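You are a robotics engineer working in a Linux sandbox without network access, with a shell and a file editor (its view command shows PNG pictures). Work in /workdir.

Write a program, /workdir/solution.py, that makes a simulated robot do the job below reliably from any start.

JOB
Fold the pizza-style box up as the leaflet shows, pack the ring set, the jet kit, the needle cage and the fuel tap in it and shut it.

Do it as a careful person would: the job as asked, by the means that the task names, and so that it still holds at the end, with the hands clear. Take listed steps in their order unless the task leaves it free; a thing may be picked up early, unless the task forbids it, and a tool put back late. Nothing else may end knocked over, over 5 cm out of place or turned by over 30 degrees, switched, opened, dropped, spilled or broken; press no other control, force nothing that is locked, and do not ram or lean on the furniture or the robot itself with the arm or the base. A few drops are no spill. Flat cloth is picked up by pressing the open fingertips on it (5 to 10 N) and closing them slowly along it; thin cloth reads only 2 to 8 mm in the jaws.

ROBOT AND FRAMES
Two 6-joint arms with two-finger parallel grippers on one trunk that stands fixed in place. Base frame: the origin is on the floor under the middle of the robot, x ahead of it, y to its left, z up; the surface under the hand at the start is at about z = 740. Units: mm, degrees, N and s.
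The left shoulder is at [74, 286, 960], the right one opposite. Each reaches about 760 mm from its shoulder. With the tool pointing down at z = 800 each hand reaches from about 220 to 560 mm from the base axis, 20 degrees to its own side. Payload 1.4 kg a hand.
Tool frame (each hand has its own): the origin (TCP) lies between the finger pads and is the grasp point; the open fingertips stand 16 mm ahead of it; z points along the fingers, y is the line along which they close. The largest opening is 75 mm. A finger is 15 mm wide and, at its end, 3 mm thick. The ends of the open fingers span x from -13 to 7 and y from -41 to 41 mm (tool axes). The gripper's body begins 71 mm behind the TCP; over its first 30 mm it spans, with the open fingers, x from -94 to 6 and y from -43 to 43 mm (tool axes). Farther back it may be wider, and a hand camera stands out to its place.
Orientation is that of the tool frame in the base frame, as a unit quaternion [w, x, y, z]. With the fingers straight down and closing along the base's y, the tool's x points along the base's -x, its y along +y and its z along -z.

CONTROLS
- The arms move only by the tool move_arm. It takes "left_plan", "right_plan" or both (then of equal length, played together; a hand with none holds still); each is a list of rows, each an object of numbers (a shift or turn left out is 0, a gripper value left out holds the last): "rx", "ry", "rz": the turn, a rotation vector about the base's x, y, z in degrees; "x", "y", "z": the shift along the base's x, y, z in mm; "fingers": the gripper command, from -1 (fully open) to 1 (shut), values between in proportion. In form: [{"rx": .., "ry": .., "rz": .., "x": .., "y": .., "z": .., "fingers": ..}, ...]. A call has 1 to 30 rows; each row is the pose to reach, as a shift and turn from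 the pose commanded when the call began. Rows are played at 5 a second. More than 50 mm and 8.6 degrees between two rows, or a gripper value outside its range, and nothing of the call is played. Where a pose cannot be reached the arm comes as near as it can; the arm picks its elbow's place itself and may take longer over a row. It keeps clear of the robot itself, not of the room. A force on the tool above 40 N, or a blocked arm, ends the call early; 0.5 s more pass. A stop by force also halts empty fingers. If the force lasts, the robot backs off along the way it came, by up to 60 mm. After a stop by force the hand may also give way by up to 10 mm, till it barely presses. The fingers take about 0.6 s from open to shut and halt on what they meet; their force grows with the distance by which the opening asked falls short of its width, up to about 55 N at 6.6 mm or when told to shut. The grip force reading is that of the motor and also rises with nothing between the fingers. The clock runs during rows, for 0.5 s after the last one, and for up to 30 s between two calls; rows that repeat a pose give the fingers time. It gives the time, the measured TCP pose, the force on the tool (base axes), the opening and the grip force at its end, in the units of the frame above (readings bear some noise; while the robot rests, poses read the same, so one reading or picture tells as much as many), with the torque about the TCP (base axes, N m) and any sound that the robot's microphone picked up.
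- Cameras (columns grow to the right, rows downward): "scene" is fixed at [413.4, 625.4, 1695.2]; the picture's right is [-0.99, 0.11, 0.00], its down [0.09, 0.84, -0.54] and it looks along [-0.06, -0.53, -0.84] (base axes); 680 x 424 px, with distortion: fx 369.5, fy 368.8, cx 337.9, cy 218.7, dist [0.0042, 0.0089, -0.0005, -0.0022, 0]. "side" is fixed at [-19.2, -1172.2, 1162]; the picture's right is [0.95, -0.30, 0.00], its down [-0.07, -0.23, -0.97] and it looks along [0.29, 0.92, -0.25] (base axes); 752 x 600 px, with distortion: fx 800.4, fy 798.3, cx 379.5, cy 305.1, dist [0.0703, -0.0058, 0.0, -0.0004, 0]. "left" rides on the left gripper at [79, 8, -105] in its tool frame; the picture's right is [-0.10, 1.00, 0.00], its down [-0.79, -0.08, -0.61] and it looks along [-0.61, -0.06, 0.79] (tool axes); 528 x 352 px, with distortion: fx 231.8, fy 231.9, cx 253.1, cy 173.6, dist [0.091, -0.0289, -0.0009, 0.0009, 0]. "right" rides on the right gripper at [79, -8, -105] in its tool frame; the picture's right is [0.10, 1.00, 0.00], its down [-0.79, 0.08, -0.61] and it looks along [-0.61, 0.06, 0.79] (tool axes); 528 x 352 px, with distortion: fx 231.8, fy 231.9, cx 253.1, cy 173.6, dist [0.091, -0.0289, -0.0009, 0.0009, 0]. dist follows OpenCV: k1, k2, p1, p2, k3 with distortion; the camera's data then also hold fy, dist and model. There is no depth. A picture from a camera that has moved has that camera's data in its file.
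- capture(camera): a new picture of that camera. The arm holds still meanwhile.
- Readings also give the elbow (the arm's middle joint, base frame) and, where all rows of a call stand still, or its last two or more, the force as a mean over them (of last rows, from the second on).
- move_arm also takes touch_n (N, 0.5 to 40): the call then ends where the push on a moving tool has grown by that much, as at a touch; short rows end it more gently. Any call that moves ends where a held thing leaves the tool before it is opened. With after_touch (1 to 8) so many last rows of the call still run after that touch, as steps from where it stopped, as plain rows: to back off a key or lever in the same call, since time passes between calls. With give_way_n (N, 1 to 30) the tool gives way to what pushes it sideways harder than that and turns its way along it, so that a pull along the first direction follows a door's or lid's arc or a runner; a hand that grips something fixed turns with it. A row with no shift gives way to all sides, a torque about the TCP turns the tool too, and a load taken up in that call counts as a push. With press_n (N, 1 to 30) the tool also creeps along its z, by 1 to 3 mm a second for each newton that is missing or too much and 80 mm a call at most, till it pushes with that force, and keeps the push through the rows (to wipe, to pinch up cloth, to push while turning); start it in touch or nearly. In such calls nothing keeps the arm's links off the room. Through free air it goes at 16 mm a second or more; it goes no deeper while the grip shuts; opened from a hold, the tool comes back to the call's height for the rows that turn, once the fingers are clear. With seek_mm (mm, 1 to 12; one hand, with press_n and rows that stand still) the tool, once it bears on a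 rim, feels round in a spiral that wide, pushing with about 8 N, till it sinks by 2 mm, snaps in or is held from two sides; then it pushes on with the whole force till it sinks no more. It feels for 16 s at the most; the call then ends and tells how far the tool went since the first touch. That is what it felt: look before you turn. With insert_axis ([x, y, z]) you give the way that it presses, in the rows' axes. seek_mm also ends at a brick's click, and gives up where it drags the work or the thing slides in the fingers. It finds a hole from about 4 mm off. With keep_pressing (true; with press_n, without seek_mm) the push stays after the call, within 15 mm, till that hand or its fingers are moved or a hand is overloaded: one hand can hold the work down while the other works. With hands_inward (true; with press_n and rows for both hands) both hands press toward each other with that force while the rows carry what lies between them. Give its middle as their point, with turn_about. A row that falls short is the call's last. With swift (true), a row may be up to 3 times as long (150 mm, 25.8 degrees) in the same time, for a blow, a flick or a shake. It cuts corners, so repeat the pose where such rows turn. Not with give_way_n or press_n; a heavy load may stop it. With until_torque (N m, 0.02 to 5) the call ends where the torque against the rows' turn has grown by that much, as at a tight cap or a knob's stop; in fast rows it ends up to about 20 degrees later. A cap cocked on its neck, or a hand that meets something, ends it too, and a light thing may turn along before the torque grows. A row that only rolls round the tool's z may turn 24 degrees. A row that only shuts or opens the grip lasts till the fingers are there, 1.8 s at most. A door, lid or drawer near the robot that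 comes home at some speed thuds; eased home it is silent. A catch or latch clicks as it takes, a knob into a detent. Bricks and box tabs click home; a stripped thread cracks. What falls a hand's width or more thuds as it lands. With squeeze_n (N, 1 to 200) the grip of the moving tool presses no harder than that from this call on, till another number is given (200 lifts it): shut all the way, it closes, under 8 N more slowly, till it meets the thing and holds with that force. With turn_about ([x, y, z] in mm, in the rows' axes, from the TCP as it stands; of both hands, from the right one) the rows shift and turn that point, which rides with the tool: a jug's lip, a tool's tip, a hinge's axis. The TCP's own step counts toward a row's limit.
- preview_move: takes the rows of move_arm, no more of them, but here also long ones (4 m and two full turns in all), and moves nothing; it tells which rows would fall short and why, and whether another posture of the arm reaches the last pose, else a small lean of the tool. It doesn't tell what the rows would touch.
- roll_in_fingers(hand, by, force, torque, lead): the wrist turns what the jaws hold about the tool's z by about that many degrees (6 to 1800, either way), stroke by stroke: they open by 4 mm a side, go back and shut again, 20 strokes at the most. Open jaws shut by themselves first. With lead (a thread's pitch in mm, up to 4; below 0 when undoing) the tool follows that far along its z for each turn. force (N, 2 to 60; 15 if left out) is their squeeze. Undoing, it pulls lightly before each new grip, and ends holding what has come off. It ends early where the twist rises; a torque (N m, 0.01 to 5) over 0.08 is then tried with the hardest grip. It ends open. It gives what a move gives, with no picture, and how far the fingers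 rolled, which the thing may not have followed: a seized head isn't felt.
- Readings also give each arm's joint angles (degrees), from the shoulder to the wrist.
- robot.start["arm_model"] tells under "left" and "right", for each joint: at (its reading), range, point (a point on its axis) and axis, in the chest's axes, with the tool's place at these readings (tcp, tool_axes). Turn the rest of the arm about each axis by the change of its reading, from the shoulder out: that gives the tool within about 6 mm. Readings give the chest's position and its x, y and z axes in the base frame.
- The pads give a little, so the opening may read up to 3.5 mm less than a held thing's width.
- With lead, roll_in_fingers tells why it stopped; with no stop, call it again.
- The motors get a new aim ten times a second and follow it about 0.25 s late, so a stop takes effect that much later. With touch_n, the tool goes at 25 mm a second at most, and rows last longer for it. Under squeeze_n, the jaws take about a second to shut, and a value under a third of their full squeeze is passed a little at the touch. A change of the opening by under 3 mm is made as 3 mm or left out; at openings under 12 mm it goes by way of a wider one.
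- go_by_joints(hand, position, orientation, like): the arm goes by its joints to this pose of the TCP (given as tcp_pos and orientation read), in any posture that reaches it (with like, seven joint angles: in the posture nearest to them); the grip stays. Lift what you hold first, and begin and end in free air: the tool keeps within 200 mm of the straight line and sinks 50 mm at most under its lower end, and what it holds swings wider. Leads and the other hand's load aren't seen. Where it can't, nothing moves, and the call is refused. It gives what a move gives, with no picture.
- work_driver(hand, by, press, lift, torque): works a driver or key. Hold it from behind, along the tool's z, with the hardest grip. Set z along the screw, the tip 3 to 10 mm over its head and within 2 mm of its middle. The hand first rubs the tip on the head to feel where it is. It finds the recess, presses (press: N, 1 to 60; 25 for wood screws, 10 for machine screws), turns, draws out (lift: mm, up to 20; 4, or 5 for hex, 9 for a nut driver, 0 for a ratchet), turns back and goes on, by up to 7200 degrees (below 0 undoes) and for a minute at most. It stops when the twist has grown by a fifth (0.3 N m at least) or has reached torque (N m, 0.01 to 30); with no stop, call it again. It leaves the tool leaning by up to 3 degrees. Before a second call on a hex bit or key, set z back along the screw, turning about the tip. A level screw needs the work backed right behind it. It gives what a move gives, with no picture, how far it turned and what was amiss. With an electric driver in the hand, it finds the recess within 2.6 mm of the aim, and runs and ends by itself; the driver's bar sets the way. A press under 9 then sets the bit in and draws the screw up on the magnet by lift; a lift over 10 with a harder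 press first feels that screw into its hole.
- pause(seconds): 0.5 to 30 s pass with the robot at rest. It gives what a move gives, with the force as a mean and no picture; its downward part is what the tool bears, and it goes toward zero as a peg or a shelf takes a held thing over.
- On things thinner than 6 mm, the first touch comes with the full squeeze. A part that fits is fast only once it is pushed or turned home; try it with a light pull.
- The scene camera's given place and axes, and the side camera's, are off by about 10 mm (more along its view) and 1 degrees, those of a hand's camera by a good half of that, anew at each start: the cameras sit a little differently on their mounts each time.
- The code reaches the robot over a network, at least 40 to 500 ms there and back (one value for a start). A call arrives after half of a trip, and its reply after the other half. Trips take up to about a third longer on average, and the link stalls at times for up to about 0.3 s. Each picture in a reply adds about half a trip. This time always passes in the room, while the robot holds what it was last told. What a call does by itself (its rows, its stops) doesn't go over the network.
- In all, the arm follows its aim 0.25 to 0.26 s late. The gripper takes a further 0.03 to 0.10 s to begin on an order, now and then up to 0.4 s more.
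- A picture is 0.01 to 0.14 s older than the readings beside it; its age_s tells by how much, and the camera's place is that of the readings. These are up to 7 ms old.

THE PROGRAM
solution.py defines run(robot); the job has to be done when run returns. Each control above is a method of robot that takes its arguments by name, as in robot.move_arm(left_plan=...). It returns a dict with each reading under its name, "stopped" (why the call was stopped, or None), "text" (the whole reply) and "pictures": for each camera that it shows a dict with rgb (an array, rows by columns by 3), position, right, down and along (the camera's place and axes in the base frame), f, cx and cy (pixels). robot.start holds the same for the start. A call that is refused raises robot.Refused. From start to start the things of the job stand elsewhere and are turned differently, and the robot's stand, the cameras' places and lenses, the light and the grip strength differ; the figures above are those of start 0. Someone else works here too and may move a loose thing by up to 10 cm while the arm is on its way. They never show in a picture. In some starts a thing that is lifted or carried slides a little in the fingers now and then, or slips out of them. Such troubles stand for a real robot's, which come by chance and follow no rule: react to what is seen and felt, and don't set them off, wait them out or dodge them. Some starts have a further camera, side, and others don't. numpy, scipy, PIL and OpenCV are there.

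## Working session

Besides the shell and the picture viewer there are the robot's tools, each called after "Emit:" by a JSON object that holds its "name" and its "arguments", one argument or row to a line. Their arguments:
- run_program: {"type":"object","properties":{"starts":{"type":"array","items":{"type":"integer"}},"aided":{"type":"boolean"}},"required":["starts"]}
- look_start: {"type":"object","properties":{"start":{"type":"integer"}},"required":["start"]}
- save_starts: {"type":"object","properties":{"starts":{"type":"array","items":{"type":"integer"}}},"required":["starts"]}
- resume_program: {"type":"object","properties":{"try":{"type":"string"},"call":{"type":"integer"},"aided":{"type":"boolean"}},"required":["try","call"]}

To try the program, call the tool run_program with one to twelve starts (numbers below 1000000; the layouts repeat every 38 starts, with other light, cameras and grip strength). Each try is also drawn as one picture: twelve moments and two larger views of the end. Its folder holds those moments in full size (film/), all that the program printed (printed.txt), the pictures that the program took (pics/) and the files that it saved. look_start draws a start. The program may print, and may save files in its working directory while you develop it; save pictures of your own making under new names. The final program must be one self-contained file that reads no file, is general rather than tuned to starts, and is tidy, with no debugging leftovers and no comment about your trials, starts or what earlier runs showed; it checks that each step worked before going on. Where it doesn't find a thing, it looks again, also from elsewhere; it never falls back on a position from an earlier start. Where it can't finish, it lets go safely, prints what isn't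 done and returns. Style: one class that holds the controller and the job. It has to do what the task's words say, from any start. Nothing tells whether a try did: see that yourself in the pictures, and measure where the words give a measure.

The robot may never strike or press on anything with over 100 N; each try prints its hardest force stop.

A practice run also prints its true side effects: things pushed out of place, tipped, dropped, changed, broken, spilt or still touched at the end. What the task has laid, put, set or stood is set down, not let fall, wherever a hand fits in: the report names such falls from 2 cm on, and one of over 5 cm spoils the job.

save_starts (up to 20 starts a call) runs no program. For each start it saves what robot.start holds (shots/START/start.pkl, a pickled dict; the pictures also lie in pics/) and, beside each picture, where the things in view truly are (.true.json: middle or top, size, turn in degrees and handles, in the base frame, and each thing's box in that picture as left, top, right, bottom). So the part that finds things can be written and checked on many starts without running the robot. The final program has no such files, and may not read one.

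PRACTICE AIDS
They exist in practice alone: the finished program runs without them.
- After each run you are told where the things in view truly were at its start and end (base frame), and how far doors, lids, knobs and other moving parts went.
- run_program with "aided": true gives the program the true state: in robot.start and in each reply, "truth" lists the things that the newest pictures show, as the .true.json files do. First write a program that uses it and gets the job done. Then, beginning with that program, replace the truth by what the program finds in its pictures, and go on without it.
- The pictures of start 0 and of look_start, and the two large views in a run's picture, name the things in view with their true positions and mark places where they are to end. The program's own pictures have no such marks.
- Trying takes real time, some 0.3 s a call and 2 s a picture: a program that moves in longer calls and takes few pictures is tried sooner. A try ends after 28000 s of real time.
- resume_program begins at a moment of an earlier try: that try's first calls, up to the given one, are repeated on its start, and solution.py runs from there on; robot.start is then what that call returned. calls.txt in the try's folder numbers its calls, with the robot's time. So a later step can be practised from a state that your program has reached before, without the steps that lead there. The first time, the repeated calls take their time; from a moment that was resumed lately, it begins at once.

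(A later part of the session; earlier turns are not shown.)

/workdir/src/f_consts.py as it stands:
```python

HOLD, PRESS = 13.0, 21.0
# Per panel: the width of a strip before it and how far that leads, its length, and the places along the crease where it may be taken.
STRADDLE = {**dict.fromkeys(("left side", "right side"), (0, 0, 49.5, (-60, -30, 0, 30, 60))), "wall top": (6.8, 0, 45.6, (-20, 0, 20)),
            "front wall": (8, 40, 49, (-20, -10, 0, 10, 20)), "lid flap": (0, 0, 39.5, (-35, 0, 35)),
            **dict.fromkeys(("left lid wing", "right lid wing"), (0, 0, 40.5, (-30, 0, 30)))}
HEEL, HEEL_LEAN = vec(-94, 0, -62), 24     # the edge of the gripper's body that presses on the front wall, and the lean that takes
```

```bash
cd /workdir && wc -l src/*.py && cat build.sh && ls
```

```text
  216 src/a_model.py
  214 src/b_vision.py
  261 src/c_control.py
  131 src/d_look.py
  302 src/e_fold.py
    7 src/f_consts.py
   66 src/g_front.py
   96 src/h_lid.py
 1293 total
#!/bin/bash
cd /workdir/src; cat a_model.py f_consts.py b_vision.py c_control.py d_look.py e_fold.py $(ls g_*.py h_*.py i_*.py j_*.py 2>/dev/null) > ../sol.py
__pycache__
build.sh
core.py
dev.py
geo0.py
lg.sh
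lib.py
mont.py
pics
rect0.py
rect1.py
runs
shots
show.sh
sim.py
sol.py
solution.py
src
start0
t_ekf.py
t_env.py
t_fing.py
t_fing2.py
t_fit.py
t_give.py
t_heel.py
t_id.py
t_id2.py
t_id3.py
t_id4.py
t_id5.py
t_it.py
t_map.py
t_map2.py
t_pose.py
t_prev.py
t_prev2.py
t_reach.py
t_srv.py
t_str.py
v
vis.py
```

```bash
cd /workdir && cat src/a_model.py src/f_consts.py
```

```text
"""Folds a pizza-style box from its flat blank, packs four small parts in it and shuts it.

Lengths are in mm, angles in degrees, forces in N. The box frame has its origin on the table under
the middle of the box's floor, X to the box's right, Y toward its lid and Z up.
"""
from itertools import product

import cv2
import numpy as np
from scipy.spatial.distance import cdist
from scipy.spatial.transform import Rotation


def vec(*values):
    return np.array(values, float)


def unit(v):
    return v / np.linalg.norm(v, axis=-1, keepdims=True)


def sin(a):
    return np.sin(np.radians(a))


def cos(a):
    return np.cos(np.radians(a))


def atan(y, x):
    return np.degrees(np.arctan2(y, x))


def rx(a):
    return np.array([[1, 0, 0], [0, cos(a), -sin(a)], [0, sin(a), cos(a)]])


def ry(a):
    return np.array([[cos(a), 0, sin(a)], [0, 1, 0], [-sin(a), 0, cos(a)]])


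def rz(a):
    return np.array([[cos(a), -sin(a), 0], [sin(a), cos(a), 0], [0, 0, 1]])


def turn(v):
    """The matrix of a rotation vector."""
    return Rotation.from_rotvec(v, degrees=True).as_matrix()


def turn_of(R):
    return Rotation.from_matrix(R).as_rotvec(degrees=True)


# ---------------------------------------------------------------- the robot

TABLE = 740.0
UP = vec(0, 0, 1)
DOWN = np.diag([-1.0, 1.0, -1.0])
HANDS = ("left", "right")
SIDE = {"left": 1, "right": -1}
OTHER = {"left": "right", "right": "left"}
UPPER_ARM, FOREARM, FOREARM_BEND, WRIST, TOOL = 264.0, 252.3, 13.77, 73.7, vec(44.4, 0, 166.6)
LIMITS = np.array([[-148, 173], [-88, 118], [2, 175], [-88, 88], [2, 178], [-118, 118]], float)
FRICTION = vec(0.38, 0.45, 0.85, 0.9, 0.77, 0.76)   # how far each joint trails its command, unloaded
SAG = vec(0, -0.12, -0.18, -0.12, 0, 0)
SLACK = vec(0.165, 0.08, 0, 0, 0, 0)                # how far each link trails its joint's reading
STIFFNESS = vec(62, 62, 62, 10, 10, 6)              # N m / rad
CROSSBAR = vec(-75, -420, 770), vec(170, 420, 835)
OPEN, TIP = 75.0, 16.3

# A finger in slices: tool z, least tool x, thickness. Its face at tool x = 6 is flat.
FINGER = np.array([(16.3, -4.6, 3), (10, -11, 4), (-4, -22, 6), (-20, -34, 11.5), (-40, -58, 20), (-62, -94, 24)])
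HOUSING = np.array([[(-94, -45, -101), (6, 45, -71)], [(62, -30, -135), (102, 30, -95)], [(-76, -32, -175), (-12, 32, -101)],
                    [(6, -15, -135), (62, 15, -105)]], float)
BALLS = np.array([(0, 0, 0, 12), (-15, 30, -45, 30), (-15, -30, -45, 30), (-62, 0, -80, 48), (-20, 0, -85, 45),
                  (85, 0, -112, 30), (35, 0, -125, 20), (-44, 0, -130, 38), (-44, 0, -167, 42)], float)


def forward(hand, q):
    """The tool's place and axes, and each joint's place and axis."""
    s = SIDE[hand]
    foot, R = vec(60, 300 * s, 960), rz(-s * q[0])
    shoulder, level = foot + 20 * R[:, 0], R[:, 1]
    elbow = shoulder + UPPER_ARM * (R @ ry(q[1]))[:, 2]
    wrist = elbow + FOREARM * (R @ ry(q[1] + q[2] - FOREARM_BEND))[:, 2]
    R = R @ ry(q[1] + q[2] + q[3])
    knuckle, across = wrist + WRIST * R[:, 2], -s * R[:, 0]
    R = R @ rx(s * (90 - q[4])) @ rz(-s * q[5])
    return (knuckle + R @ TOOL, R, np.array([foot, shoulder, elbow, wrist, knuckle, knuckle]),
            np.array([-s * UP, level, level, level, across, -s * R[:, 2]]))


def inverse(hand, p, R):
    """The joint angles for a tool pose, and the room that they leave to the joints' ends."""
    s = SIDE[hand]
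    d = p - R @ TOOL - vec(60, 300 * s, 960)
    yaw = atan(d[1], d[0])
    M = rz(-yaw) @ R
    swing, pitch = -atan(M[1, 2], np.hypot(M[0, 2], M[2, 2])), atan(M[0, 2], M[2, 2]) % 360
    M = (ry(pitch) @ rx(swing)).T @ M
    a, b = np.hypot(d[0], d[1]) - 20 - WRIST * sin(pitch), d[2] - WRIST * cos(pitch)
    bend = np.degrees(np.arccos(np.clip((a * a + b * b - UPPER_ARM ** 2 - FOREARM ** 2) / (2 * UPPER_ARM * FOREARM), -1, 1)))
    q2, q3 = atan(a, b) - atan(FOREARM * sin(bend), UPPER_ARM + FOREARM * cos(bend)), bend + FOREARM_BEND
    q = vec(-s * yaw, q2, q3, pitch - q2 - q3, 90 - s * swing, -s * atan(M[1, 0], M[0, 0]))
    stretch = (bend - 20) / 2 - max(0, np.hypot(a, b) - UPPER_ARM - FOREARM)
    return q, min((q - LIMITS[:, 0]).min(), (LIMITS[:, 1] - q).min(), stretch)


def hand_points(width):
    """Points on the hand's surface in the tool frame; the first eight are the fingertips' corners."""
    pts = [(x, s * (width / 2 + t), z) for z, least, thick in FINGER for s in (-1, 1)
           for x, t in ((6, 0), (6, thick), (least, 0), (least, min(thick, 8)))]
    return np.array(pts + [corner for block in HOUSING for corner in product(*block.T)])


def fingertip(R, way, width=0.0, finger=0, deep=False):
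    """The corner of the fingertips (of finger -1 or 1; if deep, of their last 20 mm) that lies farthest along a way."""
    corners = hand_points(width)[{-1: slice(0, 4), 0: slice(0, 24 if deep else 8), 1: slice(4, 8)}[finger]]
    reach = corners @ R.T @ way
    weight = np.exp(2 * (reach - reach.max()))
    return weight @ corners / weight.sum()


def balls(hand, q):
    """Centres and radii of balls that cover the hand and the forearm."""
    p, R, joints, _ = forward(hand, q)
    return np.vstack([BALLS[:, :3] @ R.T + p, np.linspace(joints[3], joints[2], 6)]), np.r_[BALLS[:, 3], [40] * 6]


def gap_between(a, b):
    return (np.linalg.norm(a[0][:, None] - b[0], axis=2) - a[1][:, None] - b[1]).min()


def box_distance(points, low, high):
    """Signed distance of points from an upright block."""
    d = np.maximum(low - points, points - high)
    return np.linalg.norm(np.maximum(d, 0), axis=-1) + np.minimum(d.max(-1), 0)


def hand_distance(points, width):
    """About how far points in the tool frame lie from the hand's surface."""
    x, y, z = points[:, 0], abs(points[:, 1]) - width / 2, points[:, 2]
    least, thick = (np.interp(-z, -FINGER[:, 0], FINGER[:, i]) for i in (1, 2))
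    thick = thick - np.maximum(thick - 8, 0) * np.clip((6 - x) / (6 - least), 0, 1)
    fingers = np.max([x - 6, (least - x) * 0.7, -y, y - thick, z - TIP, -71 - z], 0)
    return np.minimum(fingers, box_distance(points[:, None], HOUSING[:, 0], HOUSING[:, 1]).min(1))


# ---------------------------------------------------------------- the blank

def mirrored(outline):
    return [(-x, y) for x, y in outline[::-1]]


def symmetric(half):
    return half + mirrored(half)


CARD = 3.0
WALL = [(86.5, -88.3), (136, -88.3), (136, 88.3), (86.5, 88.3)]
FRONT_EAR = [(89.3, -88.3), (89.3, -146.7), (123, -146.7), (133.5, -128), (133.5, -88.3)]
BACK_EAR = [(89.3, 88.3), (133.5, 88.3), (133.5, 124), (123, 143), (89.3, 143)]
WING = [(82, 144), (91, 146.7), (100, 153), (110, 166), (122.5, 188), (122.5, 288.5), (82, 305)]
SLOT = [(29, -86.8), (66, -86.8), (66, -82.6), (29, -82.6)]
SLOTS = SLOT, mirrored(SLOT)
# name: the panel that it hangs on, the middle and the axis of its crease, its outline when flat
PANELS = {
    "floor": (None, (0, 0), (1, 0), symmetric([(86.5, -91.6), (86.5, 91.6)])),
    "left side": ("floor", (-86.5, 0), (0, 1), mirrored(WALL)),
    "right side": ("floor", (86.5, 0), (0, -1), WALL),
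    "left front ear": ("left side", (-111.4, -88.3), (-1, 0), mirrored(FRONT_EAR)),
    "right front ear": ("right side", (111.4, -88.3), (-1, 0), FRONT_EAR),
    "left back ear": ("left side", (-111.4, 88.3), (1, 0), mirrored(BACK_EAR)),
    "right back ear": ("right side", (111.4, 88.3), (1, 0), BACK_EAR),
    "front wall": ("floor", (0, -91.6), (-1, 0), symmetric([(88, -140.6), (88, -91.6)])),
    "wall top": ("front wall", (0, -140.6), (-1, 0), symmetric([(84, -147.4), (84, -140.6)])),
    "inner wall": ("wall top", (0, -147.4), (-1, 0),
                   symmetric([(30.5, -193), (32, -195.8), (63, -195.8), (64.5, -193), (81, -193), (84, -147.4)])),
    "back wall": ("floor", (0, 91.6), (1, 0), symmetric([(88, 91.6), (88, 140.5)])),
    "lid": ("back wall", (0, 140.5), (1, 0), symmetric([(82, 140.5), (82, 313)])),
    "left lid wing": ("lid", (-82, 238), (0, 1), mirrored(WING)),
    "right lid wing": ("lid", (82, 238), (0, -1), WING),
    "lid flap": ("lid", (0, 313), (1, 0), symmetric([(78, 313), (66, 352.5)])),
}
NAMES = list(PANELS)
CREASES = NAMES[1:]
OUTLINES = [np.array(panel[3], float) for panel in PANELS.values()]
LOW = np.array([(*outline.min(0), 0) for outline in OUTLINES])
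HIGH = np.array([(*outline.max(0), CARD) for outline in OUTLINES])


def frames(angles):
    """Each panel's axes and shift in the box frame, for these angles of the creases."""
    axes, shifts = [np.eye(3)], [np.zeros(3)]
    for name, R in zip(CREASES, turn([vec(*PANELS[name][2], 0) * angles.get(name, 0) for name in CREASES])):
        c, i = vec(*PANELS[name][1], CARD / 2), NAMES.index(PANELS[name][0])
        axes.append(axes[i] @ R)
        shifts.append(shifts[i] + axes[i] @ (c - R @ c))
    return np.array(axes), np.array(shifts)


def crease(name, angles):
    """A crease's middle, its axis, the way that its panel lies when flat and the way that it rises."""
    parent, middle, axis, _ = PANELS[name]
    R, shift = (part[NAMES.index(parent)] for part in frames(angles))
    along, up = R @ vec(*axis, 0), R[:, 2]
    return R @ vec(*middle, CARD / 2) + shift, along, np.cross(up, along), up


def lineage(name):
    return [name] + lineage(PANELS[name][0]) if name in CREASES else []


CARRIED_BY = np.array([[c in lineage(name) for c in CREASES] for name in NAMES])


HOLD, PRESS = 13.0, 21.0
# Per panel: the width of a strip before it and how far that leads, its length, and the places along the crease where it may be taken.
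STRADDLE = {**dict.fromkeys(("left side", "right side"), (0, 0, 49.5, (-60, -30, 0, 30, 60))), "wall top": (6.8, 0, 45.6, (-20, 0, 20)),
            "front wall": (8, 40, 49, (-20, -10, 0, 10, 20)), "lid flap": (0, 0, 39.5, (-35, 0, 35)),
            **dict.fromkeys(("left lid wing", "right lid wing"), (0, 0, 40.5, (-30, 0, 30)))}
HEEL, HEEL_LEAN = vec(-94, 0, -62), 24     # the edge of the gripper's body that presses on the front wall, and the lean that takes
```

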